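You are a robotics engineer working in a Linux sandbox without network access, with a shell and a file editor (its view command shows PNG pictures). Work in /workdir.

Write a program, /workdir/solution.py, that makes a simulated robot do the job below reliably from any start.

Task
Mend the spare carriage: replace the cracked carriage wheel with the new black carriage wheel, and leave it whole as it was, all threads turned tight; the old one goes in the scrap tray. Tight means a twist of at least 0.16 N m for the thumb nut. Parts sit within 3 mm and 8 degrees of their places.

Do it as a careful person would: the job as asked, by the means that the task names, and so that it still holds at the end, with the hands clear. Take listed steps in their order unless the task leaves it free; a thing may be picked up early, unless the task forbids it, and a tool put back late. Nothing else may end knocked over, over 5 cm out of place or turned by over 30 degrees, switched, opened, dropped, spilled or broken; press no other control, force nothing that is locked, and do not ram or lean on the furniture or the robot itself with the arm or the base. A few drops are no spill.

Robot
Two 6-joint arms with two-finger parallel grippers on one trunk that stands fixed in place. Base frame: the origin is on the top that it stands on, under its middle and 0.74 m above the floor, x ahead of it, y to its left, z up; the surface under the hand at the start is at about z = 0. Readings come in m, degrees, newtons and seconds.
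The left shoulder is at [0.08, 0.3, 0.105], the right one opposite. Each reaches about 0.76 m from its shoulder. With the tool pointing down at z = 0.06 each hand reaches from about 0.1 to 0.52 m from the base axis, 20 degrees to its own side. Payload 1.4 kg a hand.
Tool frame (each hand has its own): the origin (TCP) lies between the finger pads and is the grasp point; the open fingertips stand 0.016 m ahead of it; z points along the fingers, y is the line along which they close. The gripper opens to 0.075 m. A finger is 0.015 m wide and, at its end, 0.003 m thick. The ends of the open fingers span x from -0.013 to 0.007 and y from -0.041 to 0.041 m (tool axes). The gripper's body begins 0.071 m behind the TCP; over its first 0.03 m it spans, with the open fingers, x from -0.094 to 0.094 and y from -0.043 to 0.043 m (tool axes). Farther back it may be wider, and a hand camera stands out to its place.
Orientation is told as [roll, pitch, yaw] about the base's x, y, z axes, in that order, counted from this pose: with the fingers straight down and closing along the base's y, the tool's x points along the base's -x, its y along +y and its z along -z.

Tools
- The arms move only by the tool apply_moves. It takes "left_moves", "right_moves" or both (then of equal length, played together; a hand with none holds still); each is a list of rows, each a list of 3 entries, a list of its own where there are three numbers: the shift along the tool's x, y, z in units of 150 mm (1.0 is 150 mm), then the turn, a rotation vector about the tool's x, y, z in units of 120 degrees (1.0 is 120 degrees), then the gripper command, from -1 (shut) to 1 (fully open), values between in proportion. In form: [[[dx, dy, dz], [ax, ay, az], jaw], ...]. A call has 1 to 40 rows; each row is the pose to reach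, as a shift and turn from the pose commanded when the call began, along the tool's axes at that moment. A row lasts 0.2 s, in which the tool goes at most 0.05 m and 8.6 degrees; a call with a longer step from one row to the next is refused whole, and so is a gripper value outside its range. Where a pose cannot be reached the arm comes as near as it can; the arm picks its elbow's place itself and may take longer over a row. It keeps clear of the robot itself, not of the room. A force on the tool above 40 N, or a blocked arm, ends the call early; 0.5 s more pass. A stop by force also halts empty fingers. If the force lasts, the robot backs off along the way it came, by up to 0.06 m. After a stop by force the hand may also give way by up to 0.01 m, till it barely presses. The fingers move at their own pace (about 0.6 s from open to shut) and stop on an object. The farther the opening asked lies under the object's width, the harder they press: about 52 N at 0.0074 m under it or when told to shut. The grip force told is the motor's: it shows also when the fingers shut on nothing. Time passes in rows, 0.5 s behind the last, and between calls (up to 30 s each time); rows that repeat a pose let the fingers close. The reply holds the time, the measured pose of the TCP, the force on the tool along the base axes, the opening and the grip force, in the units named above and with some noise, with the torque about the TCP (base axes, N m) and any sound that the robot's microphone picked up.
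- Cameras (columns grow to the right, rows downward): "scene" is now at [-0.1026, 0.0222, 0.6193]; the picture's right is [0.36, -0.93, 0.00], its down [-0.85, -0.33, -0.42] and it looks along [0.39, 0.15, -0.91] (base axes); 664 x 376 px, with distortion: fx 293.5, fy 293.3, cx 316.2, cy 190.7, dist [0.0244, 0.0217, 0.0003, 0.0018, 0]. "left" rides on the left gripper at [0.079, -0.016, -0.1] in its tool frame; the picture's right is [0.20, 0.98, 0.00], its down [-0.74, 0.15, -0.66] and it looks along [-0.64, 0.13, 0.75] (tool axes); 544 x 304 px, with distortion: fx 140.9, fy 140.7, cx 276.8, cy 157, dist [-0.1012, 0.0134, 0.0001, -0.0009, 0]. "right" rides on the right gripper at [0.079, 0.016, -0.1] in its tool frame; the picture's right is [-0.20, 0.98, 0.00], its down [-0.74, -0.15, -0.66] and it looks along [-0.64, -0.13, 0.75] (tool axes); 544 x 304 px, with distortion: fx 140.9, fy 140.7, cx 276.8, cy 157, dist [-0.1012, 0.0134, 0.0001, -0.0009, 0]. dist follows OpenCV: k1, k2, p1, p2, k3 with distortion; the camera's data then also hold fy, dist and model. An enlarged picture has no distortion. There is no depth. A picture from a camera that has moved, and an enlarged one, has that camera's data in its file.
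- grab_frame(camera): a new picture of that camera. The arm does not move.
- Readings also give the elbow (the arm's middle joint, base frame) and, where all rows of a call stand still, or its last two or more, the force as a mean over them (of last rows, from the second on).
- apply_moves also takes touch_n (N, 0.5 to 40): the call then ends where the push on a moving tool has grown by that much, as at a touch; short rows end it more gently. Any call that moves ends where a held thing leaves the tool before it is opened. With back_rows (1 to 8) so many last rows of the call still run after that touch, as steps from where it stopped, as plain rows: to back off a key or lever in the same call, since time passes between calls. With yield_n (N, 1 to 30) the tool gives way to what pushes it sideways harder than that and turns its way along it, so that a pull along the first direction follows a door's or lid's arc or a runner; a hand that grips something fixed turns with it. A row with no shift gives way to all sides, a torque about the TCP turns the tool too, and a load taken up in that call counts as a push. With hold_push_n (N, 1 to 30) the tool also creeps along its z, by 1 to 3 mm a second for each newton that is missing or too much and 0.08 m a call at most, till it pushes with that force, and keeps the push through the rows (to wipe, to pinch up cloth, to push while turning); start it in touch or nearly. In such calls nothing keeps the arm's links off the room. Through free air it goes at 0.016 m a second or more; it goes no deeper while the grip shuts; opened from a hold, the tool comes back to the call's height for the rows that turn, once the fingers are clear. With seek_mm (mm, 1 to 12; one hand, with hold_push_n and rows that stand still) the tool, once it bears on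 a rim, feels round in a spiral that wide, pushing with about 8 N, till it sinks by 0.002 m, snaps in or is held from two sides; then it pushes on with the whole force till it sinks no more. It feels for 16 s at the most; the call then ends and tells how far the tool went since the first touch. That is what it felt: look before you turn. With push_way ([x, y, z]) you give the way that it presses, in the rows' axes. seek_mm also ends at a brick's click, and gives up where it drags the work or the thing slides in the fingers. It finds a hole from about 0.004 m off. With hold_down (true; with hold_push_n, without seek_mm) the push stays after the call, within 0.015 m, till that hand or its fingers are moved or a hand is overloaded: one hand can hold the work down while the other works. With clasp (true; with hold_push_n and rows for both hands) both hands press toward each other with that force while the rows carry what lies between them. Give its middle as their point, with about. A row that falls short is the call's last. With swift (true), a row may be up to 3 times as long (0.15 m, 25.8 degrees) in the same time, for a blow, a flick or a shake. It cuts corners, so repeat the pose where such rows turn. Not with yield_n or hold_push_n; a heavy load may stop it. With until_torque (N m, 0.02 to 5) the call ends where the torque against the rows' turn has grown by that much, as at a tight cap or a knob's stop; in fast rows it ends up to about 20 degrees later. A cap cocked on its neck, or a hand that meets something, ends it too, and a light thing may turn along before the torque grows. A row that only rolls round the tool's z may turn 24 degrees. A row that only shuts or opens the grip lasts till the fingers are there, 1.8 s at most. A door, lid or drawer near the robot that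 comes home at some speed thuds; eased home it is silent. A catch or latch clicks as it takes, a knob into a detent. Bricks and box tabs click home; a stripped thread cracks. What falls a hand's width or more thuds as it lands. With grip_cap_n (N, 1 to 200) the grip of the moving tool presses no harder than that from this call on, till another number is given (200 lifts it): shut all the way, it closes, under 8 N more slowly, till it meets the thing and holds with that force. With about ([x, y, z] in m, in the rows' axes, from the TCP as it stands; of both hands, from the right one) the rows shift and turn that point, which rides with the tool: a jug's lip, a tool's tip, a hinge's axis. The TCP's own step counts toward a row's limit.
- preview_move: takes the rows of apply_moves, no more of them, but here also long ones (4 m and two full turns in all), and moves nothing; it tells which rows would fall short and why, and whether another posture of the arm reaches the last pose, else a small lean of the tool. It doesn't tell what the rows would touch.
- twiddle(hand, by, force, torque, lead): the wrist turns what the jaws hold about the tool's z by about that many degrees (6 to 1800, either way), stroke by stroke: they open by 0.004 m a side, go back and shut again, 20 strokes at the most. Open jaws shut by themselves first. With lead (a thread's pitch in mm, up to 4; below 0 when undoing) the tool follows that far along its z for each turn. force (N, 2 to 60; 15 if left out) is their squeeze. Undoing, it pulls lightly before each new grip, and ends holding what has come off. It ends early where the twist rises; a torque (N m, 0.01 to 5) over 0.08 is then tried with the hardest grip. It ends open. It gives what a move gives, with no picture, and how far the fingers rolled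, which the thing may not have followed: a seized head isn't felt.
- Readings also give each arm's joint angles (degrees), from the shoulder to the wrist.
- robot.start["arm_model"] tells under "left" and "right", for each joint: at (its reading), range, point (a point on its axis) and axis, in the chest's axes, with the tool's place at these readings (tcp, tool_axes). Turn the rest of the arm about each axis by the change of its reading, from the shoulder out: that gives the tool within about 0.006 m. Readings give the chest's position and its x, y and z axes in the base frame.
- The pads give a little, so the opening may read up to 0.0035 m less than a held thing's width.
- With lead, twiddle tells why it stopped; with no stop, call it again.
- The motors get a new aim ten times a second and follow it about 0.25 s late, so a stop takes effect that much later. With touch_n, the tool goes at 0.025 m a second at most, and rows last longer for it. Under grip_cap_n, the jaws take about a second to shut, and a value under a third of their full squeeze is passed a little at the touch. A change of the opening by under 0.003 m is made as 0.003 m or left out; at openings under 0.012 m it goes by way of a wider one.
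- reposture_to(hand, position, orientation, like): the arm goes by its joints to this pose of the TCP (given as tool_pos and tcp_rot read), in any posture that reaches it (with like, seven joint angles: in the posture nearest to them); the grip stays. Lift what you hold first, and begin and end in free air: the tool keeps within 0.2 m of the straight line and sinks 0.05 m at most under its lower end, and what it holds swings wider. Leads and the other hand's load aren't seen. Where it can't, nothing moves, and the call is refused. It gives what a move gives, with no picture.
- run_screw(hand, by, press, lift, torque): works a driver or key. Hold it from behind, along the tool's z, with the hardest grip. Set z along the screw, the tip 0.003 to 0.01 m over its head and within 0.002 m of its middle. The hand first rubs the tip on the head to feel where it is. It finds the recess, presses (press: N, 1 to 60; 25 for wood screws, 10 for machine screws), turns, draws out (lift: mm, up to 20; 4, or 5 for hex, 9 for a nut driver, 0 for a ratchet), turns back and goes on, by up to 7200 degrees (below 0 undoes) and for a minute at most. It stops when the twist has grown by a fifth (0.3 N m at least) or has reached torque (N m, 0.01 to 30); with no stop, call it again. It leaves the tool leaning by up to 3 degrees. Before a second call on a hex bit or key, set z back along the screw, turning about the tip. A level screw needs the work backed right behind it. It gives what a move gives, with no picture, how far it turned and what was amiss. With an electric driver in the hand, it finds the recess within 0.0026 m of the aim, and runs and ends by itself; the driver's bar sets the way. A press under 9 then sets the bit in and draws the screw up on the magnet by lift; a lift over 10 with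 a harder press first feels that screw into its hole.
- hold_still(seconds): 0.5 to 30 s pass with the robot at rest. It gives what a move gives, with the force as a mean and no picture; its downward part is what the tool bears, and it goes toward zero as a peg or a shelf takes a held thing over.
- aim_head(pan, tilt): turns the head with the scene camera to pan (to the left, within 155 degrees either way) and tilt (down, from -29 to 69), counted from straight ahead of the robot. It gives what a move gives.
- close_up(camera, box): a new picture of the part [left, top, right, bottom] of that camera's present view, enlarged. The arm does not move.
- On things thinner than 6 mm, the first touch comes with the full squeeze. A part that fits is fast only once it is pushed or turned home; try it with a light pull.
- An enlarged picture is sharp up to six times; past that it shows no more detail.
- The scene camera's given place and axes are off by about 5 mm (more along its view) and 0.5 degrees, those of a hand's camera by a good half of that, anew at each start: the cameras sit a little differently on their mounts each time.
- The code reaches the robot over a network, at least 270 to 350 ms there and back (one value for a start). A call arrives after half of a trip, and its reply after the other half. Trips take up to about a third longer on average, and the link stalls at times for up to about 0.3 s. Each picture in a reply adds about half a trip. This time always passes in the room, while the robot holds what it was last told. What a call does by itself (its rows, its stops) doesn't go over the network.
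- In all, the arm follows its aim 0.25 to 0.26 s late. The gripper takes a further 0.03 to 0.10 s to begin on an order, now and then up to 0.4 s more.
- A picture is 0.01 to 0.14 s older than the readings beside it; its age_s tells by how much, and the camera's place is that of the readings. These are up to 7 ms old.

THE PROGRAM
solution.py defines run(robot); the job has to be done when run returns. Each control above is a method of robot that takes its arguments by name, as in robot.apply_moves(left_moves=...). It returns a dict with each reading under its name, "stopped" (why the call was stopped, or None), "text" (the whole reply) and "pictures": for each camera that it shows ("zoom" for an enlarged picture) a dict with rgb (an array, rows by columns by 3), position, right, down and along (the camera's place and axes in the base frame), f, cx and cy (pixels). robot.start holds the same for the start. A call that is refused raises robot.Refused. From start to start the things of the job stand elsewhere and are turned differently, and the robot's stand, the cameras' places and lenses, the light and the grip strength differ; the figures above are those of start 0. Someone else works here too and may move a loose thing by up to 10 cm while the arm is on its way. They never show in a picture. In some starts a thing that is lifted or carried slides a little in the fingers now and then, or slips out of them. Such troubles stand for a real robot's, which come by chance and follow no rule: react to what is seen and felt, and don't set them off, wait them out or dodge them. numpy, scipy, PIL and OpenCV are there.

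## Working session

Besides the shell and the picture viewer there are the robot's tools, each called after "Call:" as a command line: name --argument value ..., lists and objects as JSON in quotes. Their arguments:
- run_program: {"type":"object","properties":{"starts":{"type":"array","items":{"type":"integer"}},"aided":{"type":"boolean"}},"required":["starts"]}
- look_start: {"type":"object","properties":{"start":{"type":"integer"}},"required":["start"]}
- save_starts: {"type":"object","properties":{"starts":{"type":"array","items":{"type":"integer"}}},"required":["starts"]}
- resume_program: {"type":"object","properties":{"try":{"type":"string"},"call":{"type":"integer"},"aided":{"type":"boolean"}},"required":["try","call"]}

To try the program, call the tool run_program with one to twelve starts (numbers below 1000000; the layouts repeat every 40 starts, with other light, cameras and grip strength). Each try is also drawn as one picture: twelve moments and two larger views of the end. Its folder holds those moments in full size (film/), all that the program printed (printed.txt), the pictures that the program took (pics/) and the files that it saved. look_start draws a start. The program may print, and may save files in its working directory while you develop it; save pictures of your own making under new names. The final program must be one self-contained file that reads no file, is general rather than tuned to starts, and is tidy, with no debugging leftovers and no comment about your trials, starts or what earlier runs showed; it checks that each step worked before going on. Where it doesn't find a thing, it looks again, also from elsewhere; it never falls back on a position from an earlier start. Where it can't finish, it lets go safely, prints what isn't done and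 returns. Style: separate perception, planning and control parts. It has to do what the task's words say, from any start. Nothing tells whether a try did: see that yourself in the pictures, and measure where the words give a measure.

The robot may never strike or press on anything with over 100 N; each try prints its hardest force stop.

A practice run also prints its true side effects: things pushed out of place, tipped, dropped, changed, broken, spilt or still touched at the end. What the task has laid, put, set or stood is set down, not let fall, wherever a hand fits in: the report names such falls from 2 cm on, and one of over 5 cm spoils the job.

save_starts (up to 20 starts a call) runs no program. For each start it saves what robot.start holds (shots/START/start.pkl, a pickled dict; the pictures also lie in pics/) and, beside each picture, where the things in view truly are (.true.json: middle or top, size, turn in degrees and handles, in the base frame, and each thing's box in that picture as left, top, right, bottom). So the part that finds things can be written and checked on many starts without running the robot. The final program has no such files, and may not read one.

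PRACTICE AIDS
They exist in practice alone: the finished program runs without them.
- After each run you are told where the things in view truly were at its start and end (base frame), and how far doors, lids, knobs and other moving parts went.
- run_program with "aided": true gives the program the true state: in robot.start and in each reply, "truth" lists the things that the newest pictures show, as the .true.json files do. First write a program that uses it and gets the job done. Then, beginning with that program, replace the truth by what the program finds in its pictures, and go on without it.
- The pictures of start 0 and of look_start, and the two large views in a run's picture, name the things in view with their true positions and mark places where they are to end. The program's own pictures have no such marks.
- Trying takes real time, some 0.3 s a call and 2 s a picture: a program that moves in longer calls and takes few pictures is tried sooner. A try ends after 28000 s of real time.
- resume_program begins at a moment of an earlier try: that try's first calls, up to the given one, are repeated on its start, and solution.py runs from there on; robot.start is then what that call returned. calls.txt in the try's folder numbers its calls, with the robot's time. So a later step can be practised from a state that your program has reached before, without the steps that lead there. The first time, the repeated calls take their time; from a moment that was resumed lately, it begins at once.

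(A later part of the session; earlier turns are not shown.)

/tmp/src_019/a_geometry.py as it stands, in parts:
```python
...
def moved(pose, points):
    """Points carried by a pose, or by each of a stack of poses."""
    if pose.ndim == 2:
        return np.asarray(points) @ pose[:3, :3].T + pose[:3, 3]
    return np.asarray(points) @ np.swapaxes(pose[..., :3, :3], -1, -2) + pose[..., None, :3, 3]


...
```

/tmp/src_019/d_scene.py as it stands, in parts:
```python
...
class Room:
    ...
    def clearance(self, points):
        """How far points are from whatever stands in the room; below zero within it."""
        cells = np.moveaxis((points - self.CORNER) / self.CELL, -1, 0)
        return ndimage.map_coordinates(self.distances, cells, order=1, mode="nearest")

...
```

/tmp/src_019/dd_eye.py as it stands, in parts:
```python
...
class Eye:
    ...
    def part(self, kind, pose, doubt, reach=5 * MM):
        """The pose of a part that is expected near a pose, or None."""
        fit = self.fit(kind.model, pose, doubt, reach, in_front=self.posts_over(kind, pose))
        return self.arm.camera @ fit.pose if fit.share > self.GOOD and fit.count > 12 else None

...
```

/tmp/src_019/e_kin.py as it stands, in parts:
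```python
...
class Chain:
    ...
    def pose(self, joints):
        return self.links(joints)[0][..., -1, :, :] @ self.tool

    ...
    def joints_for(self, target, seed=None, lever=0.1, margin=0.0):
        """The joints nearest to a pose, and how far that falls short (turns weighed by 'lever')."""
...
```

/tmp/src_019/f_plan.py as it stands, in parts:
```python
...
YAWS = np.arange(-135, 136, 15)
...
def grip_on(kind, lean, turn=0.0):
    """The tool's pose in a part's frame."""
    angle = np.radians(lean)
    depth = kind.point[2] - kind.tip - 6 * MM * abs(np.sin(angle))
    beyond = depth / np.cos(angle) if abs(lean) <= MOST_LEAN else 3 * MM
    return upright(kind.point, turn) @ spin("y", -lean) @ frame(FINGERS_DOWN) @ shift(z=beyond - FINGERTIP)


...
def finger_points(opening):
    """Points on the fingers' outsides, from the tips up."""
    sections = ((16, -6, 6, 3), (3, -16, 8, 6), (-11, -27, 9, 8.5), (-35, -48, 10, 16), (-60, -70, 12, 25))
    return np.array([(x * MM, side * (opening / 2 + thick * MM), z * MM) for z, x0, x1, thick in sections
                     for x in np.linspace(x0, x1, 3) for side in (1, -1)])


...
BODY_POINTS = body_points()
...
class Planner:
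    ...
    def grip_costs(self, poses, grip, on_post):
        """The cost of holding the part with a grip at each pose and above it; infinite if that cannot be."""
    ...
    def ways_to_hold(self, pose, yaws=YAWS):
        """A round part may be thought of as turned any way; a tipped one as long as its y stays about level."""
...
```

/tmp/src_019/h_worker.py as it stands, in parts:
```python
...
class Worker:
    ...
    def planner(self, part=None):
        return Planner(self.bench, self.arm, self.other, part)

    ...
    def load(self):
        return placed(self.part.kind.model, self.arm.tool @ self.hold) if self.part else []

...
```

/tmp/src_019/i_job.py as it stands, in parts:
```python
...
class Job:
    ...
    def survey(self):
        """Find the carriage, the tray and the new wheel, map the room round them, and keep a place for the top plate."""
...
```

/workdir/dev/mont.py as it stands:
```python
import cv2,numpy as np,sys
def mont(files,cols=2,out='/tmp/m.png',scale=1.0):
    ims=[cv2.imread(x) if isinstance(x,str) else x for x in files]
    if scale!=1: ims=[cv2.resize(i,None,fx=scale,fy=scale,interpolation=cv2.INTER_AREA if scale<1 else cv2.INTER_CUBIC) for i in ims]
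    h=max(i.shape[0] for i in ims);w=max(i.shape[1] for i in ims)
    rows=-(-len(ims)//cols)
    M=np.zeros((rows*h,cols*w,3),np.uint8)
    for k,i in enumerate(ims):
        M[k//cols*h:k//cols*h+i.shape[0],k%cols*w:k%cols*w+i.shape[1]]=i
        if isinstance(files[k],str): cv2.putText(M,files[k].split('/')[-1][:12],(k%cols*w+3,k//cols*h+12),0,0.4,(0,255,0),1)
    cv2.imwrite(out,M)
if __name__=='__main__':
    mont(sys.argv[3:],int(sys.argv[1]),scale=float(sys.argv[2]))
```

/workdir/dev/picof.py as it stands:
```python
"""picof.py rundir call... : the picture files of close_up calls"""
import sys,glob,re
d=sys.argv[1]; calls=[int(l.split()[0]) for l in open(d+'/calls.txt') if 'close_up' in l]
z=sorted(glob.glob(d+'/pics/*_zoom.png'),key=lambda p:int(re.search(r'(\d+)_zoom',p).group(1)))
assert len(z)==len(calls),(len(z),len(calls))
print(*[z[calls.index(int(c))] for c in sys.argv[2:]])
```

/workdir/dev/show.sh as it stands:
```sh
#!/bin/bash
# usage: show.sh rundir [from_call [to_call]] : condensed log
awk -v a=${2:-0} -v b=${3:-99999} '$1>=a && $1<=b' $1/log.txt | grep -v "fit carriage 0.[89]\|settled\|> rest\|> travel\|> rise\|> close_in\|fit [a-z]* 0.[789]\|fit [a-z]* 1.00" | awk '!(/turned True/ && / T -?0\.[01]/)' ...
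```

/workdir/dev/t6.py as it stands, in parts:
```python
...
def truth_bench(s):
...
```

Call:
run_program --starts '[111,150,99,68,72,77,46,54]'

```text
start 111: the program ran to its end; ended at 1269 s after 575 calls; force stops 0; side effects: none; picture: runs/019_start111/film.png
truly, at the start (base frame, m): wheel spacer middle [0.389, 0.219, 0.014], turned -135.0 degrees; black carriage wheel middle [0.576, 0.24, 0.006], turned -52.0 degrees; wheel spacer middle [0.479, 0.202, 0.014], turned -135.0 degrees; black carriage wheel middle [0.479, 0.202, 0.026], turned -135.0 degrees; wheel spacer middle [0.406, 0.129, 0.014], turned -135.0 degrees; wheel spacer middle [0.406, 0.129, 0.038], turned -135.0 degrees; black carriage wheel middle [0.406, 0.129, 0.026], turned -135.0 degrees; top plate middle [0.416, 0.192, 0.058], turned -135.0 degrees; thumb nut middle [0.389, 0.219, 0.06], turned -135.0 degrees; thumb nut middle [0.479, 0.202, 0.06], turned -135.0 degrees; thumb nut middle [0.406, 0.129, 0.06], turned -135.0 degrees; cracked carriage wheel middle [0.389, 0.219, 0.026], turned -135.0 degrees; scrap tray top [0.69, 0.339, 0.004], turned -143.0 degrees; carriage plate middle [0.417, 0.191, 0.032], turned -135.0 degrees; duct tape middle [0.269, -0.396, 0.024], turned -115.0 degrees; scrap tray middle [0.69, 0.339, 0.015], turned -143.0 degrees
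truly, at the end (base frame, m): black carriage wheel middle [0.389, 0.22, 0.026], turned -46.0 degrees; black carriage wheel middle [0.479, 0.201, 0.026], turned -136.0 degrees; black carriage wheel middle [0.405, 0.129, 0.026], turned -135.0 degrees; top plate middle [0.416, 0.192, 0.058], turned -136.0 degrees; thumb nut middle [0.389, 0.22, 0.06], turned -139.0 degrees; thumb nut middle [0.48, 0.201, 0.06], turned -41.0 degrees; thumb nut middle [0.405, 0.129, 0.06], turned -95.0 degrees; cracked carriage wheel middle [0.699, 0.34, 0.01], turned -118.0 degrees; scrap tray top [0.69, 0.339, 0.004], turned -143.0 degrees; carriage plate middle [0.417, 0.191, 0.032], turned -136.0 degrees; duct tape middle [0.269, -0.396, 0.024], turned -115.0 degrees
The carriage is mended.

start 150: the program ran to its end; ended at 1417 s after 613 calls; force stops 0; side effects: none; picture: runs/019_start150/film.png
truly, at the start (base frame, m): black carriage wheel middle [0.241, 0.13, 0.006], turned -157.0 degrees; wheel spacer middle [0.479, 0.202, 0.014], turned -135.0 degrees; black carriage wheel middle [0.479, 0.202, 0.026], turned -135.0 degrees; wheel spacer middle [0.406, 0.129, 0.014], turned -135.0 degrees; wheel spacer middle [0.406, 0.129, 0.038], turned -135.0 degrees; black carriage wheel middle [0.406, 0.129, 0.026], turned -135.0 degrees; top plate middle [0.416, 0.192, 0.058], turned -135.0 degrees; thumb nut middle [0.389, 0.219, 0.06], turned -135.0 degrees; thumb nut middle [0.479, 0.202, 0.06], turned -135.0 degrees; thumb nut middle [0.406, 0.129, 0.06], turned -135.0 degrees; cracked carriage wheel middle [0.389, 0.219, 0.026], turned -135.0 degrees; scrap tray top [0.679, 0.388, 0.004], turned -136.0 degrees; duct tape middle [0.269, -0.396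, 0.024], turned -115.0 degrees; carriage plate middle [0.417, 0.191, 0.032], turned -135.0 degrees; scrap tray middle [0.679, 0.388, 0.015], turned -136.0 degrees; leaflet middle [0.572, -0.038, 0.133], turned -139.0 degrees
truly, at the end (base frame, m): wheel spacer middle [0.389, 0.22, 0.014], turned -138.0 degrees; black carriage wheel middle [0.389, 0.22, 0.026], turned -130.0 degrees; black carriage wheel middle [0.479, 0.201, 0.026], turned -135.0 degrees; black carriage wheel middle [0.405, 0.129, 0.026], turned -135.0 degrees; top plate middle [0.415, 0.193, 0.058], turned -136.0 degrees; thumb nut middle [0.389, 0.22, 0.06], turned -128.0 degrees; thumb nut middle [0.48, 0.201, 0.06], turned -115.0 degrees; thumb nut middle [0.405, 0.129, 0.06], turned -80.0 degrees; cracked carriage wheel middle [0.675, 0.377, 0.01], turned -101.0 degrees; scrap tray top [0.68, 0.388, 0.004], turned -136.0 degrees; duct tape middle [0.269, -0.396, 0.024], turned -115.0 degrees; carriage plate middle [0.417, 0.191, 0.032], turned -136.0 degrees
The carriage is mended.

start 99: the program ran to its end; ended at 1382 s after 626 calls; force stops 0; side effects: none; picture: runs/019_start99/film.png
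truly, at the start (base frame, m): black carriage wheel middle [0.295, 0.155, 0.006], turned 172.0 degrees; wheel spacer middle [0.55, 0.202, 0.014], turned -135.0 degrees; black carriage wheel middle [0.55, 0.202, 0.026], turned -135.0 degrees; wheel spacer middle [0.477, 0.129, 0.014], turned -135.0 degrees; wheel spacer middle [0.477, 0.129, 0.038], turned -135.0 degrees; black carriage wheel middle [0.477, 0.129, 0.026], turned -135.0 degrees; top plate middle [0.486, 0.192, 0.058], turned -135.0 degrees; thumb nut middle [0.46, 0.219, 0.06], turned -135.0 degrees; thumb nut middle [0.55, 0.202, 0.06], turned -135.0 degrees; thumb nut middle [0.477, 0.129, 0.06], turned -135.0 degrees; cracked carriage wheel middle [0.46, 0.219, 0.026], turned -135.0 degrees; duct tape middle [0.339, -0.396, 0.024], turned -115.0 degrees; carriage plate middle [0.488, 0.191, 0.032], turned -135.0 degrees; scrap tray middle [0.656, 0.459, 0.015], turned -111.0 degrees; leaflet middle [0.652, -0.015, 0.133], turned -130.0 degrees
truly, at the end (base frame, m): wheel spacer middle [0.46, 0.22, 0.014], turned -135.0 degrees; black carriage wheel middle [0.46, 0.219, 0.026], turned -168.0 degrees; black carriage wheel middle [0.55, 0.201, 0.026], turned -136.0 degrees; wheel spacer middle [0.476, 0.129, 0.038], turned -136.0 degrees; black carriage wheel middle [0.476, 0.129, 0.026], turned -136.0 degrees; top plate middle [0.486, 0.193, 0.058], turned -136.0 degrees; thumb nut middle [0.46, 0.22, 0.06], turned -83.0 degrees; thumb nut middle [0.55, 0.201, 0.06], turned -168.0 degrees; thumb nut middle [0.476, 0.129, 0.06], turned -74.0 degrees; cracked carriage wheel middle [0.667, 0.462, 0.01], turned -107.0 degrees; scrap tray top [0.656, 0.459, 0.004], turned -111.0 degrees; duct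 tape middle [0.339, -0.396, 0.024], turned -115.0 degrees; carriage plate middle [0.488, 0.191, 0.032], turned -136.0 degrees
The carriage is mended.

start 68: the program ran to its end; ended at 624 s after 268 calls; force stops 0; side effects: none; picture: runs/019_start68/film.png
truly, at the start (base frame, m): black carriage wheel middle [0.174, 0.288, 0.006], turned -167.0 degrees; wheel spacer middle [0.444, 0.238, 0.014], turned -135.0 degrees; wheel spacer middle [0.444, 0.238, 0.038], turned -135.0 degrees; black carriage wheel middle [0.444, 0.238, 0.026], turned -135.0 degrees; wheel spacer middle [0.371, 0.164, 0.014], turned -135.0 degrees; wheel spacer middle [0.371, 0.164, 0.038], turned -135.0 degrees; black carriage wheel middle [0.371, 0.164, 0.026], turned -135.0 degrees; top plate middle [0.38, 0.228, 0.058], turned -135.0 degrees; thumb nut middle [0.354, 0.255, 0.06], turned -135.0 degrees; thumb nut middle [0.444, 0.238, 0.06], turned -135.0 degrees; thumb nut middle [0.371, 0.164, 0.06], turned -135.0 degrees; cracked carriage wheel middle [0.354, 0.255, 0.026], turned -135.0 degrees; scrap tray top [0.563, 0.335, 0.004], turned -134.0 degrees; carriage plate middle [0.382, 0.226, 0.032], turned -135.0 degrees; scrap tray middle [0.563, 0.335, 0.015], turned -134.0 degrees; duct tape middle [0.233, -0.361, 0.024], turned -115.0 degrees
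truly, at the end (base frame, m): wheel spacer middle [0.354, 0.253, 0.014], turned -135.0 degrees; wheel spacer middle [0.328, 0.502, 0.006], turned -87.0 degrees; black carriage wheel middle [0.174, 0.288, 0.006], turned -167.0 degrees; wheel spacer middle [0.444, 0.236, 0.014], turned -135.0 degrees; wheel spacer middle [0.444, 0.236, 0.038], turned -135.0 degrees; black carriage wheel middle [0.444, 0.236, 0.026], turned -135.0 degrees; wheel spacer middle [0.37, 0.163, 0.038], turned -135.0 degrees; black carriage wheel middle [0.37, 0.163, 0.026], turned -135.0 degrees; top plate middle [0.201, 0.112, 0.014], turned -142.0 degrees; thumb nut middle [0.285, 0.339, 0.007], turned -126.0 degrees; thumb nut middle [0.365, 0.417, 0.007], turned -46.0 degrees; thumb nut middle [0.265, 0.418, 0.007], turned -118.0 degrees; cracked carriage wheel middle [0.561, 0.336, 0.01], turned -121.0 degrees; scrap tray top [0.563, 0.335, 0.004], turned -134.0 degrees; carriage plate middle [0.382, 0.225, 0.032], turned -135.0 degrees; duct tape middle [0.233, -0.361, 0.024], turned -115.0 degrees
Trouble: no arm can bring the new wheel to the carriage
Trouble: no arm can bring the new wheel to the carriage
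Trouble: no arm can bring the new wheel to the carriage
Trouble: no arm can bring the new wheel to the carriage
Not done: bring the new wheel to the carriage; bring the spacer to the carriage; bring the top plate to the carriage; bring the thumb nut to the carriage; bring the thumb nut to the carriage; bring the thumb nut to the carriage; turn a thumb nut tight; turn a thumb nut tight; turn a thumb nut tight

start 72: the program ran to its end; ended at 589 s after 274 calls; force stops 0; side effects: none; picture: runs/019_start72/film.png
truly, at the start (base frame, m): black carriage wheel middle [0.131, 0.194, 0.006], turned 75.0 degrees; wheel spacer middle [0.444, 0.238, 0.014], turned -135.0 degrees; black carriage wheel middle [0.444, 0.238, 0.026], turned -135.0 degrees; wheel spacer middle [0.371, 0.164, 0.014], turned -135.0 degrees; wheel spacer middle [0.371, 0.164, 0.038], turned -135.0 degrees; black carriage wheel middle [0.371, 0.164, 0.026], turned -135.0 degrees; top plate middle [0.38, 0.228, 0.058], turned -135.0 degrees; thumb nut middle [0.354, 0.255, 0.06], turned -135.0 degrees; thumb nut middle [0.444, 0.238, 0.06], turned -135.0 degrees; thumb nut middle [0.371, 0.164, 0.06], turned -135.0 degrees; cracked carriage wheel middle [0.354, 0.255, 0.026], turned -135.0 degrees; scrap tray top [0.548, 0.41, 0.004], turned -105.0 degrees; carriage plate middle [0.382, 0.226, 0.032], turned -135.0 degrees; scrap tray middle [0.548, 0.41, 0.015], turned -105.0 degrees; duct tape middle [0.233, -0.361, 0.024], turned -115.0 degrees; leaflet middle [0.607, 0.109, 0.133], turned -142.0 degrees
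truly, at the end (base frame, m): wheel spacer middle [0.352, 0.254, 0.038], turned -135.0 degrees; black carriage wheel middle [0.131, 0.194, 0.006], turned 75.0 degrees; wheel spacer middle [0.442, 0.238, 0.038], turned -134.0 degrees; black carriage wheel middle [0.442, 0.238, 0.026], turned -134.0 degrees; wheel spacer middle [0.369, 0.163, 0.038], turned -134.0 degrees; black carriage wheel middle [0.37, 0.164, 0.026], turned -134.0 degrees; top plate middle [0.238, 0.066, 0.014], turned -141.0 degrees; thumb nut middle [0.284, 0.339, 0.007], turned -78.0 degrees; thumb nut middle [0.364, 0.418, 0.007], turned -44.0 degrees; thumb nut middle [0.332, 0.158, 0.024], turned -17.0 degrees; cracked carriage wheel middle [0.352, 0.254, 0.026], turned -135.0 degrees; scrap tray top [0.548, 0.41, 0.004], turned -105.0 degrees; duct tape middle [0.233, -0.361, 0.024], turned -115.0 degrees; carriage plate middle [0.381, 0.226, 0.032], turned -135.0 degrees; scrap tray middle [0.548, 0.41, 0.015], turned -105.0 degrees; leaflet middle [0.607, 0.109, 0.133], turned -142.0 degrees
Trouble: stopped in row 5 (left hand): the held thing left the tool; the commanded pose is now the measured one
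Trouble: no arm can bring the thumb nut to the table
Trouble: no arm can bring the thumb nut to the table
Trouble: no arm can bring the thumb nut to the table
Trouble: no arm can bring the thumb nut to the table
Trouble: no arm can bring the thumb nut to the table
Trouble: no arm can bring the thumb nut to the table
Trouble: no arm can bring the thumb nut to the table
Trouble: no arm can bring the thumb nut to the table
Not done: bring the cracked wheel to the tray; bring the new wheel to the carriage; bring the top plate to the carriage; bring the thumb nut to the carriage; bring the thumb nut to the carriage; bring the thumb nut to the carriage; turn a thumb nut tight; turn a thumb nut tight; turn a thumb nut tight

start 77: the program ran to its end; ended at 1295 s after 592 calls; force stops 0; side effects: none; picture: runs/019_start77/film.png
truly, at the start (base frame, m): wheel spacer middle [0.354, 0.184, 0.014], turned -135.0 degrees; wheel spacer middle [0.354, 0.184, 0.038], turned -135.0 degrees; black carriage wheel middle [0.331, 0.009, 0.006], turned -59.0 degrees; wheel spacer middle [0.444, 0.167, 0.014], turned -135.0 degrees; black carriage wheel middle [0.444, 0.167, 0.026], turned -135.0 degrees; wheel spacer middle [0.371, 0.093, 0.014], turned -135.0 degrees; wheel spacer middle [0.371, 0.093, 0.038], turned -135.0 degrees; black carriage wheel middle [0.371, 0.093, 0.026], turned -135.0 degrees; top plate middle [0.38, 0.157, 0.058], turned -135.0 degrees; thumb nut middle [0.354, 0.184, 0.06], turned -135.0 degrees; thumb nut middle [0.444, 0.167, 0.06], turned -135.0 degrees; thumb nut middle [0.371, 0.093, 0.06], turned -135.0 degrees; cracked carriage wheel middle [0.354, 0.184, 0.026], turned -135.0 degrees; scrap tray top [0.618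, 0.308, 0.004], turned -123.0 degrees; carriage plate middle [0.382, 0.156, 0.032], turned -135.0 degrees; duct tape middle [0.233, -0.431, 0.024], turned -115.0 degrees
truly, at the end (base frame, m): wheel spacer middle [0.354, 0.185, 0.014], turned -136.0 degrees; black carriage wheel middle [0.354, 0.185, 0.026], turned -18.0 degrees; black carriage wheel middle [0.444, 0.168, 0.026], turned -136.0 degrees; wheel spacer middle [0.37, 0.095, 0.038], turned -135.0 degrees; black carriage wheel middle [0.37, 0.095, 0.026], turned -135.0 degrees; top plate middle [0.38, 0.158, 0.058], turned -136.0 degrees; thumb nut middle [0.354, 0.185, 0.06], turned 136.0 degrees; thumb nut middle [0.444, 0.167, 0.06], turned 166.0 degrees; thumb nut middle [0.37, 0.094, 0.06], turned -92.0 degrees; cracked carriage wheel middle [0.622, 0.308, 0.01], turned -114.0 degrees; scrap tray top [0.619, 0.307, 0.004], turned -123.0 degrees; duct tape middle [0.233, -0.431, 0.024], turned -115.0 degrees; carriage plate middle [0.382, 0.156, 0.032], turned -135.0 degrees; leaflet middle [0.517, -0.064, 0.133], turned -148.0 degrees
The carriage is mended.

start 46: the program ran to its end; ended at 1333 s after 611 calls; force stops 0; side effects: none; picture: runs/019_start46/film.png
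truly, at the start (base frame, m): black carriage wheel middle [0.443, 0.036, 0.006], turned -170.0 degrees; wheel spacer middle [0.363, -0.016, 0.014], turned -45.0 degrees; wheel spacer middle [0.363, -0.016, 0.038], turned -45.0 degrees; black carriage wheel middle [0.363, -0.016, 0.026], turned -45.0 degrees; wheel spacer middle [0.437, -0.089, 0.014], turned -45.0 degrees; wheel spacer middle [0.437, -0.089, 0.038], turned -45.0 degrees; black carriage wheel middle [0.437, -0.089, 0.026], turned -45.0 degrees; top plate middle [0.373, -0.079, 0.058], turned -45.0 degrees; thumb nut middle [0.346, -0.106, 0.06], turned -45.0 degrees; thumb nut middle [0.363, -0.016, 0.06], turned -45.0 degrees; thumb nut middle [0.437, -0.089, 0.06], turned -45.0 degrees; cracked carriage wheel middle [0.346, -0.106, 0.026], turned -45.0 degrees; scrap tray top [0.181, 0.068, 0.004], turned -12.0 degrees; carriage plate middle [0.375, -0.078, 0.032], turned -45.0 degrees; work gloves middle [0.231, 0.482, 0.013], turned -35.0 degrees; leaflet middle [0.634, 0.084, 0.133], turned -51.0 degrees
truly, at the end (base frame, m): black carriage wheel middle [0.346, -0.106, 0.026], turned 62.0 degrees; wheel spacer middle [0.364, -0.016, 0.014], turned -45.0 degrees; wheel spacer middle [0.364, -0.016, 0.038], turned -45.0 degrees; black carriage wheel middle [0.364, -0.016, 0.026], turned -45.0 degrees; wheel spacer middle [0.437, -0.09, 0.014], turned -46.0 degrees; black carriage wheel middle [0.437, -0.09, 0.026], turned -46.0 degrees; top plate middle [0.374, -0.08, 0.058], turned -46.0 degrees; thumb nut middle [0.346, -0.106, 0.06], turned -48.0 degrees; thumb nut middle [0.364, -0.016, 0.06], turned -22.0 degrees; thumb nut middle [0.437, -0.09, 0.06], turned 52.0 degrees; cracked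 carriage wheel middle [0.181, 0.071, 0.01], turned -7.0 degrees; scrap tray top [0.181, 0.068, 0.004], turned -12.0 degrees; work gloves middle [0.231, 0.482, 0.013], turned -35.0 degrees; carriage plate middle [0.375, -0.078, 0.032], turned -46.0 degrees; scrap tray middle [0.181, 0.068, 0.015], turned -12.0 degrees
Trouble: stopped in row 6 (right hand): the held thing left the tool; the commanded pose is now the measured one
The carriage is mended.

start 54: the program ran to its end; ended at 1360 s after 601 calls; force stops 0; side effects: none; picture: runs/019_start54/film.png
truly, at the start (base frame, m): black carriage wheel middle [0.284, 0.334, 0.006], turned -57.0 degrees; wheel spacer middle [0.479, 0.202, 0.014], turned -135.0 degrees; black carriage wheel middle [0.479, 0.202, 0.026], turned -135.0 degrees; wheel spacer middle [0.406, 0.129, 0.014], turned -135.0 degrees; wheel spacer middle [0.406, 0.129, 0.038], turned -135.0 degrees; black carriage wheel middle [0.406, 0.129, 0.026], turned -135.0 degrees; top plate middle [0.416, 0.192, 0.058], turned -135.0 degrees; thumb nut middle [0.389, 0.219, 0.06], turned -135.0 degrees; thumb nut middle [0.479, 0.202, 0.06], turned -135.0 degrees; thumb nut middle [0.406, 0.129, 0.06], turned -135.0 degrees; cracked carriage wheel middle [0.389, 0.219, 0.026], turned -135.0 degrees; scrap tray top [0.683, 0.405, 0.004], turned -154.0 degrees; carriage plate middle [0.417, 0.191, 0.032], turned -135.0 degrees; duct tape middle [0.269, -0.396, 0.024], turned -115.0 degrees; leaflet middle [0.544, 0.005, 0.133], turned -138.0 degrees; scrap tray middle [0.683, 0.405, 0.015], turned -154.0 degrees
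truly, at the end (base frame, m): wheel spacer middle [0.39, 0.22, 0.014], turned -135.0 degrees; wheel spacer middle [0.39, 0.22, 0.038], turned -132.0 degrees; black carriage wheel middle [0.39, 0.22, 0.026], turned -82.0 degrees; black carriage wheel middle [0.479, 0.201, 0.026], turned -136.0 degrees; wheel spacer middle [0.405, 0.129, 0.014], turned -136.0 degrees; black carriage wheel middle [0.405, 0.129, 0.026], turned -136.0 degrees; top plate middle [0.416, 0.193, 0.058], turned -136.0 degrees; thumb nut middle [0.389, 0.22, 0.06], turned -109.0 degrees; thumb nut middle [0.48, 0.201, 0.06], turned -70.0 degrees; thumb nut middle [0.405, 0.129, 0.06], turned 9.0 degrees; cracked carriage wheel middle [0.676, 0.399, 0.01], turned -112.0 degrees; scrap tray top [0.683, 0.405, 0.004], turned -154.0 degrees; duct tape middle [0.269, -0.396, 0.024], turned -115.0 degrees; carriage plate middle [0.417, 0.191, 0.032], turned -136.0 degrees; leaflet middle [0.544, 0.005, 0.133], turned -138.0 degrees
The carriage is mended.
```

```bash
cd /workdir; dev/show.sh runs/019_start72 176 280 | cut -c1-200 | grep -v "fit thumbnutX" | head -90; grep "carriage \[" runs/019_start68/log.txt; ls runs/019_start72/*X.jpg | head; cat dev/t27.py
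```

```text
 176 427.1 lift 7.986 believed 7.219
 179 435.3 height 80.1 read 80.3
 181 438.1 height 84.4 read 84.6
 181 438.1 pulled True tool [378.4 174.0 85.0 h-112 t10.8] F [-0.9, -1.1, -3.4] T 0.04 o 28.5
 182 440.9 > set_down left [270.0 430.0 0.0 h32 t0.0] table
 183 444.0 !! STOP apply_moves stopped in row 5 (left hand): the held thing left the tool; the commanded pose is now the measured one
 183 444.0 !! TROUBLE stopped in row 5 (left hand): the held thing left the tool; the commanded pose is now the measured one
 183 444.0 > recover left
 185 446.3 > recover right
 185 446.3 > remove thumb nut(lost 7.5)
 185 446.3 > look_for left thumb nut(lost 7.5) 0.06 [296.4 204.8 132.0 h158 t10.0]
 190 452.7 fit thumbnut 0.13 8 d [ 0.1 -0. 9. ] [ 0. 0.5 -0. ] sd [0.4 0.3 0.4] [1.4 1.8 0. ]
 190 452.7 lift None believed 7.5
 190 452.7 on post? False
 195 452.7 seek thumb nut [294.2 205.6 88.7] 0.06 -> (array([341.6, 165.1, 22.8]), [0.31, 0.95, -0.01]) TRUTH []
 195 452.7 looked thumb nut(astray 7.5) [339.5 158.4 22.9 h-70 t89.3]
 195 452.7 !! TROUBLE no arm can bring the thumb nut to the table
 195 452.7 > recover left
 195 452.7 > recover right
 195 452.7 > remove thumb nut(lost 7.5)
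 195 452.7 > look_for left thumb nut(lost 7.5) 0.06 [341.5 159.7 132.0 h-147 t10.0]
 198 463.0 fit thumbnut 0.05 3 d [-0. 0. 0.6] [-0.1 -0. 0. ] sd [0.4 0.4 0.9] [2. 2. 0.]
 198 463.0 lift None believed 7.5
 198 463.0 on post? False
 203 463.0 seek thumb nut [339.5 158.4 22.9] 0.06 -> (array([340.2, 166.2, 23.4]), [0.3, 0.95, -0.03]) TRUTH []
 203 463.0 looked thumb nut(astray 7.5) [338.0 159.5 23.6 h27 t88.3]
 203 463.0 !! TROUBLE no arm can bring the thumb nut to the table
 203 463.0 > recover left
 203 463.0 > recover right
 203 463.0 > remove thumb nut(lost 7.5)
 203 463.0 > look_for left thumb nut(lost 7.5) 0.06 [333.2 174.2 130.8 h108 t20.0]
 206 474.9 fit thumbnut 0.06 4 d [0. 0. 5.2] [-0.1 0.2 -0. ] sd [0.4 0.4 0.5] [1.9 2. 0. ]
 206 474.9 lift None believed 7.5
 206 474.9 on post? False
 211 474.9 seek thumb nut [338. 159.5 23.6] 0.06 -> (array([342.7, 164.4, 24.1]), [0.28, 0.96, -0.0]) TRUTH []
 211 474.9 looked thumb nut(astray 7.5) [340.8 157.7 24.1 h-35 t89.9]
 211 474.9 !! TROUBLE no arm can bring the thumb nut to the table
 211 474.9 > recover left
 211 474.9 > recover right
 211 474.9 > remove thumb nut(lost 7.5)
 211 474.9 > look_for left thumb nut(lost 7.5) 0.06 [342.9 156.7 132.0 h153 t10.0]
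 214 487.3 fit thumbnut 0.08 5 d [ 0. -0. -0.2] [ 0.4 0.1 -0. ] sd [0.4 0.4 0.8] [1.8 1.7 0. ]
 214 487.3 lift None believed 7.5
 214 487.3 on post? False
 219 487.3 seek thumb nut [340.8 157.7 24.1] 0.06 -> (array([343. , 165.6, 21.3]), [0.29, 0.96, -0.01]) TRUTH []
 219 487.3 looked thumb nut(astray 7.5) [341.0 158.9 21.4 h-45 t89.4]
 219 487.3 !! TROUBLE no arm can bring the thumb nut to the table
 219 487.3 > remove top plate(carriage 0.0)
 219 487.3 > take left top plate(carriage 0.0) T(cost 1.4 lean 15 end [250.0 70.0 0.0 h-50 t0.0])
 227 507.6 height 71.1 read 69.8
 229 510.4 height 73.5 read 72.6
 229 510.4 pulled True tool [409.9 213.5 74.5 h135 t14.8] F [-0.3, 0.3, -3.8] T 0.0 o 19.5
 230 514.0 > set_down left [250.0 70.0 0.0 h-50 t0.0] table
 232 519.4 hold [29.1 0.1 27.0 h-180 t14.2] part [13.9 -214.8 42.1 h-6 t0.3] o 19.5 F [-3.9, 3.6, -3.4]
 238 531.9 released [248.1 69.2 2.9 h-51 t0.4] tool [267.2 46.9 30.0 h130 t14.0] F [0.2, -0.2, -0.4] T 0.01 o 36.5
 240 533.8 > remove thumb nut(table 7.5)
 240 533.8 > remove thumb nut(table 7.5)
 240 533.8 > remove thumb nut(lost 7.5)
 240 533.8 > look_for left thumb nut(lost 7.5) 0.06 [326.4 154.1 130.8 h-162 t20.0]
 244 541.8 fit thumbnut 0.10 6 d [ 0.2 -0.1 0.9] [ 0.3 1.2 -0. ] sd [0.3 0.4 0.6] [1.9 1.4 0. ]
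 244 541.8 lift None believed 7.5
 244 541.8 on post? False
 249 541.8 seek thumb nut [341. 158.9 21.4] 0.06 -> (array([340.3, 166. , 23.5]), [0.3, 0.95, -0.01]) TRUTH []
 249 541.8 looked thumb nut(astray 7.5) [338.2 159.3 23.6 h-60 t89.2]
 249 541.8 !! TROUBLE no arm can bring the thumb nut to the table
 249 541.8 > recover left
 249 541.8 > recover right
 249 541.8 > remove thumb nut(lost 7.5)
 249 541.8 > look_for left thumb nut(lost 7.5) 0.06 [338.3 157.0 132.0 h93 t10.0]
 252 556.0 fit thumbnut 0.16 10 d [-0.2 0. -9.9] [-0.3 -0.7 0. ] sd [0.4 0.3 0.9] [1.4 1.9 0. ]
 252 556.0 lift None believed 7.5
 252 556.0 on post? False
 257 556.0 seek thumb nut [338.2 159.3 23.6] 0.06 -> (array([341.6, 165. , 23.2]), [0.29, 0.96, -0.0]) TRUTH []
 257 556.0 looked thumb nut(astray 7.5) [339.6 158.3 23.2 h-69 t89.8]
 257 556.0 !! TROUBLE no arm can bring the thumb nut to the table
 257 556.0 > recover left
 257 556.0 > recover right
 257 556.0 > remove thumb nut(lost 7.5)
 257 556.0 > look_for left thumb nut(lost 7.5) 0.06 [325.9 165.3 130.8 h153 t20.0]
 260 568.3 fit thumbnut 0.05 3 d [-0. -0. -3.7] [ 0.3 -0.1 0. ] sd [0.4 0.4 0.7] [1.7 1.9 0. ]
 260 568.3 lift None believed 7.5
 260 568.3 on post? False
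 265 568.3 seek thumb nut [339.6 158.3 23.2] 0.06 -> (array([342.9, 165.2, 20.8]), [0.31, 0.95, -0.03]) TRUTH []
 265 568.3 looked thumb nut(astray 7.5) [340.8 158.5 21.0 h-137 t88.1]
 265 568.3 !! TROUBLE no arm can bring the thumb nut to the table
 265 568.3 > recover left
 265 568.3 > recover right
 265 568.3 > remove thumb nut(lost 7.5)
 265 568.3 > look_for left thumb nut(lost 7.5) 0.06 [342.9 157.5 132.0 h153 t10.0]
 268 577.4 fit thumbnut 0.05 3 d [-0. -0. -0.6] [-0.1 0.1 0. ] sd [0.4 0.4 0.9] [1.9 1.9 0. ]
   3    1.6    examine carriage [369. 240.   0.] 0.96 369 [390.5 232.9 0.0 h-45 t0.0]
  27   35.8  carriage [390.5 232.9 0.0 h-45 t0.0] cracked [-40.   0.] tray [574.8 344.6 0.0 h47 t0.0] wheel [179.5 293.3 0.0 h0 t0.0]
runs/019_start72/f0192_thumbnutX.jpg
runs/019_start72/f0193_thumbnutX.jpg
runs/019_start72/f0194_thumbnutX.jpg
runs/019_start72/f0195_thumbnutX.jpg
runs/019_start72/f0200_thumbnutX.jpg
runs/019_start72/f0201_thumbnutX.jpg
runs/019_start72/f0202_thumbnutX.jpg
runs/019_start72/f0203_thumbnutX.jpg
runs/019_start72/f0208_thumbnutX.jpg
runs/019_start72/f0209_thumbnutX.jpg
"""offline: rescue plans for parts that lie astray"""
from t6 import *
rng=np.random.default_rng(0)
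for s in map(int,sys.argv[1:]):
    job=truth_bench(s); b=job.bench; w=job.workers[0]
    for part,tl,where in [(b.nuts[0],180,'t'),(b.nuts[0],90,'t'),(b.nuts[0],90,'top'),(b.nuts[0],180,'top'),(b.nuts[0],0,'base'),(b.nuts[0],180,'base'),(b.spacer,90,'t'),(b.spacer,90,'base')]:
        out=[]; t0=time.time()
        for k in range(3):
            if where=='t':
                sp=b.room.free_spots(0.04); sp=sp[np.linalg.norm(sp-b.carriage[:3,3],axis=1)<0.2]; p=sp[rng.integers(len(sp))]
            else: p=moved(b.carriage,(-.018,0,.052) if where=='top' else (-.03,rng.choice([-.05,.05]),.0084))
            part.place,part.pose='astray',upright(p,rng.uniform(0,360))@part.kind.tipped(tl+rng.normal()*2)
            try:
                ww,t,pl=job.next_move(part,'table'); tool=t.start@t.grip
                out.append(f'{ww.arm.side[0]} L{lean_of(t.grip)} w{180-tilt(tool):.0f} res{tilt(t.end):.0f} c{t.cost:.1f}')
            except Trouble: out.append('--')
            part.place='carriage'
        print(s,part.kind.name,tl,where,' | '.join(out),f'{(time.time()-t0)/3:.1f}s',flush=True)
```

View /workdir/runs/019_start72/film.png

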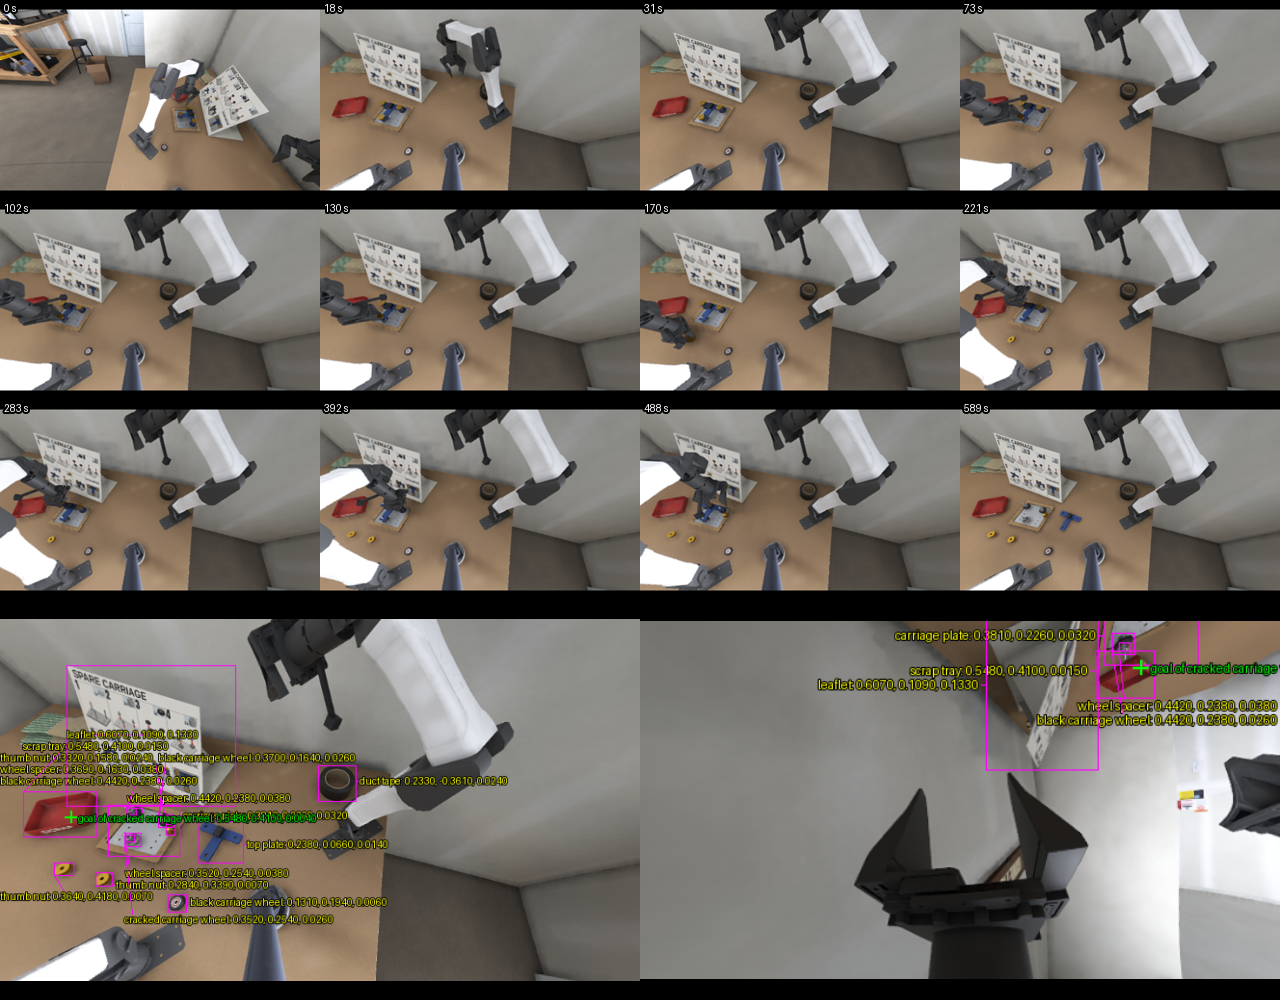

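```bash
cd /workdir; r=runs/019_start72; python3 dev/mont.py 3 0.8 $(python3 dev/picof.py $r 191 199 207 245 253 261)
```

```text
(no output)
```

View /tmp/m.png

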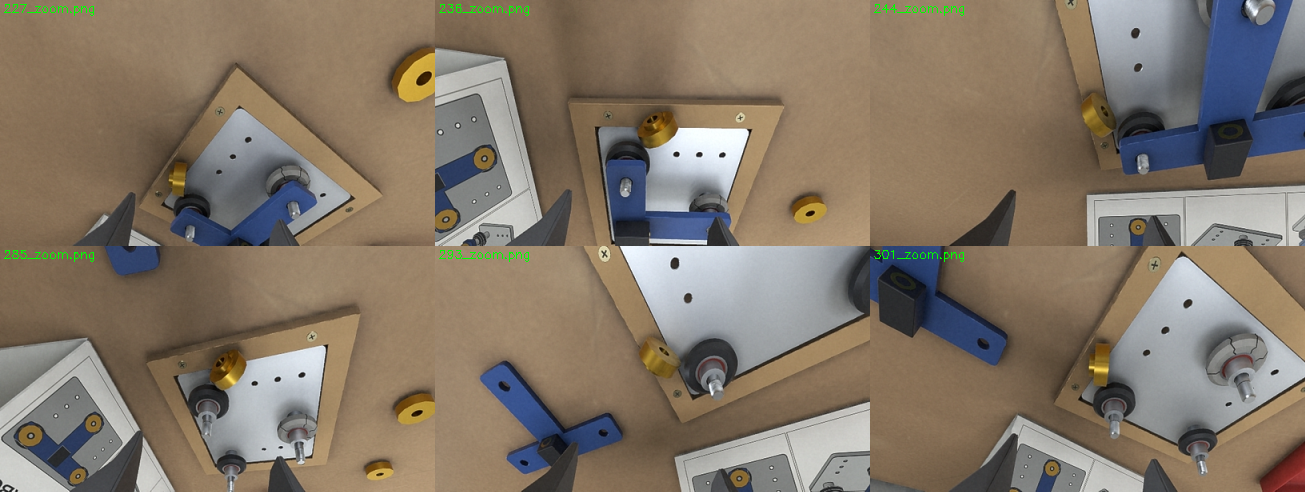

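```bash
cd /workdir/dev; cat > t29.py <<'E'
"""offline: why no grip for a wheel near the foot"""
from t6 import *
def bench_of(run,s):
    job=truth_bench(s); b=job.bench; d=pickle.load(open(f'../runs/{run}/survey.pkl','rb'))
    b.room.distances=d['dist'].astype(float); b.room.elbow_room=d['elbow'].astype(float); b.carriage=d['carriage']
    b.tray.place,b.tray.pose='table',d['tray']; b.new_wheel.place,b.new_wheel.pose='table',d['wheel']
    return job
if __name__=='__main__':
  for run,s in (('019_start68',28),('019_start72',32)):
    job=bench_of(run,s); b=job.bench; part=b.new_wheel
    print(run,part.pose[:3,3])
    for w in job.workers:
        p=w.planner(part); poses=p.ways_to_hold(part.pose); print(w.arm.side,'yaws',YAWS)
        for lean in (-40,-30,-20,-10,0,10,20,30,40):
            g=grip_on(part.kind,lean); tools=np.array(poses)@g; j,short=w.arm.joints_for(tools,margin=3.0)
            body=p.boxes.clearance(moved(tools,BODY_POINTS)).min(1); fi=p.boxes.clearance(moved(tools,finger_points(part.kind.opening))).min(1)
            c=p.grip_costs(poses,g,False)
            print('%4d'%lean,' '.join('  R  ' if sh>3e-4 else ' b%-3d'%(bo*1e3) if bo<.003 else ' f%-3d'%(f*1e3) if f<0 else '%5.1f'%k for sh,bo,f,k in zip(short,body,fi,c)))
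E
python3 t29.py
```

```text
019_start68 [0.18 0.29 0.  ]
left yaws [-135 -120 -105  -90  -75  -60  -45  -30  -15    0   15   30   45   60   75   90  105  120  135]
 -40  b-35  b-23  b-17  b-4    8.1   4.2   5.6   5.4  b1    b0     5.4   1.4   1.4   1.5   2.1  b-2   b-13  b-28  b-36
 -30  b-39  b-25  b-15  b-7   b2     3.5   3.5   3.5   3.5   2.9   3.5   3.5   3.5   3.5   6.9  b-3   b-14  b-22  b-38
 -20  b-34  b-27  b-14  b-7   b0    b-2   b-4   b-5   b-3   b-2   b-2   b-4   b-5   b-2   b-1   b-4   b-15  b-26  b-37
 -10  b-37  b-21  b-16  b-6   b-3   b-8   b-16  b-19  b-19  b-15  b-18  b-19  b-18  b-12  b-2   b-5   b-13  b-25  b-36
   0   R    b-25  b-14  b-7   b-6   b-9   b-26  b-31  b-31  b-31  b-31  b-31  b-21  b-9   b-6   b-6   b-14  b-23   R  
  10   R    b-19  b-14  b-7   b-9   b-12  b-22  b-39  b-44  b-45  b-44  b-35  b-25  b-11  b-11  b-6   b-15  b-19   R  
  20   R     R    b-9   b-7   b-12  b-18  b-23  b-37  b-50  b-46  b-52  b-39  b-19  b-19  b-15  b-7   b-9    R     R  
  30   R     R     R     R    b-15  b-24  b-28  b-38  b-47  b-43  b-48  b-35  b-28  b-26  b-13   R     R     R     R  
  40   R     R     R     R     R    b-26  b-35  b-39  b-41  b-37  b-40  b-38  b-36  b-23   R     R     R     R     R  
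right yaws [-135 -120 -105  -90  -75  -60  -45  -30  -15    0   15   30   45   60   75   90  105  120  135]
 -40   R     R     R     R     R     R     R     R     R     R     R     R     R     R     R     R     R     R     R  
 -30   R     R     R     R     R     R     R     R     R     R     R     R     R     R     R     R     R     R     R  
 -20   R     R     R     R     R     R     R     R     R     R     R     R     R     R     R     R     R     R     R  
 -10   R     R     R     R     R     R     R     R     R     R     R     R     R     R     R     R     R     R     R  
   0   R     R     R     R     R     R     R     R     R     R     R     R     R     R     R     R     R     R     R  
  10   R     R     R     R     R     R     R     R     R     R     R     R     R     R     R     R     R     R     R  
  20   R     R     R     R     R     R     R     R     R     R     R     R     R     R     R     R     R     R     R  
  30   R     R     R     R     R     R     R     R     R     R     R     R     R     R     R     R     R     R     R  
  40   R     R     R     R     R     R     R    b-32  b-21  b-10  b-4   b-1    R     R     R     R     R     R     R  
019_start72 [0.14 0.2  0.  ]
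left yaws [-135 -120 -105  -90  -75  -60  -45  -30  -15    0   15   30   45   60   75   90  105  120  135]
 -40  b-17  b0    f-6   f-6   f-5   f-1   f0     5.6   4.6   1.4   1.4   1.7   3.5   4.1   5.3  f-4   b-9   b-20  b-37
 -30  b-16  b-1   f0    f-2   f-4   f-1   f0     6.7   6.7   3.3   3.5   3.5   1.8   1.5   8.9  b-2   b-12  b-22  b-36
 -20  b-17  b-4   12.6  f-1   b2    b-5   b-2   b-2   b-2   b-2   b-5   b-2    3.8   4.1  b0    b-7   b-14  b-22  b-37
 -10  b-16  b-6   b-2   f0    b1    b-3   b-18  b-15  b-15  b-15  b-15  b-13   6.1  b-1   b-4   b-9   b-10  b-19  b-36
   0   R    b-5   b-5   b-3   b-1   b-5   b-18  b-31  b-31  b-31  b-31  b-19  b-3   b-4   b-6   b-4   b-11  b-23   R  
  10   R    b-4   b-5   b-7   b-8   b-7   b-19  b-42  b-48  b-47  b-44  b-24  b-9   b-5   b-2   b-5   b-15  b-19   R  
  20   R     R    b-3   b-8   b-13  b-12  b-19  b-41  b-49  b-47  b-39  b-20  b-11  b-4   b-2   b-8   b-9    R     R  
  30   R     R     R     R    b-14  b-23  b-18  b-42  b-43  b-43  b-43  b-23  b-12  b-4   b-3    R     R     R     R  
  40   R     R     R     R     R    b-20  b-27  b-37  b-42  b-43  b-37  b-27  b-14  b-4    R     R     R     R     R  
right yaws [-135 -120 -105  -90  -75  -60  -45  -30  -15    0   15   30   45   60   75   90  105  120  135]
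 -40   R     2.8   3.0   R     R     R     R     R     R     R     R     R     R     R     R     R    b-2   f-6    R  
 -30   R     6.5   8.5   R     R     R     R     R     R     R     R     R     R     R     R     R    b-3   f0     R  
 -20   R    b-5   b-2    R     R     R     R     R     R     R     R     R     R     R     R     R    b-5   b2     R  
 -10   R    b-16  b-15   R     R     R     R     R     R     R     R     R     R     R     R     R    b-4   b-2    R  
   0   R     R    b-22   R     R     R     R     R     R     R     R     R     R     R     R     R    b-6    R     R  
  10   R     R     R     R     R     R     R     R     R     R     R     R     R     R     R     R     R     R     R  
  20   R     R     R     R    b-4   b-3   b-9   b-9   b-9   b-4   b-2   b-2   b-2   b-2   b-9    R     R     R     R  
  30   R     R     R     R    b-5   b-4   b-3   b-3   f-2   22.4  10.3   6.1   4.1   5.4  13.4   R     R     R     R  
  40   R     R     R     R    b-5   b-1   b2    f-1   f-2    7.3   5.5   5.0   1.8   1.9   3.5   R     R     R     R  
```

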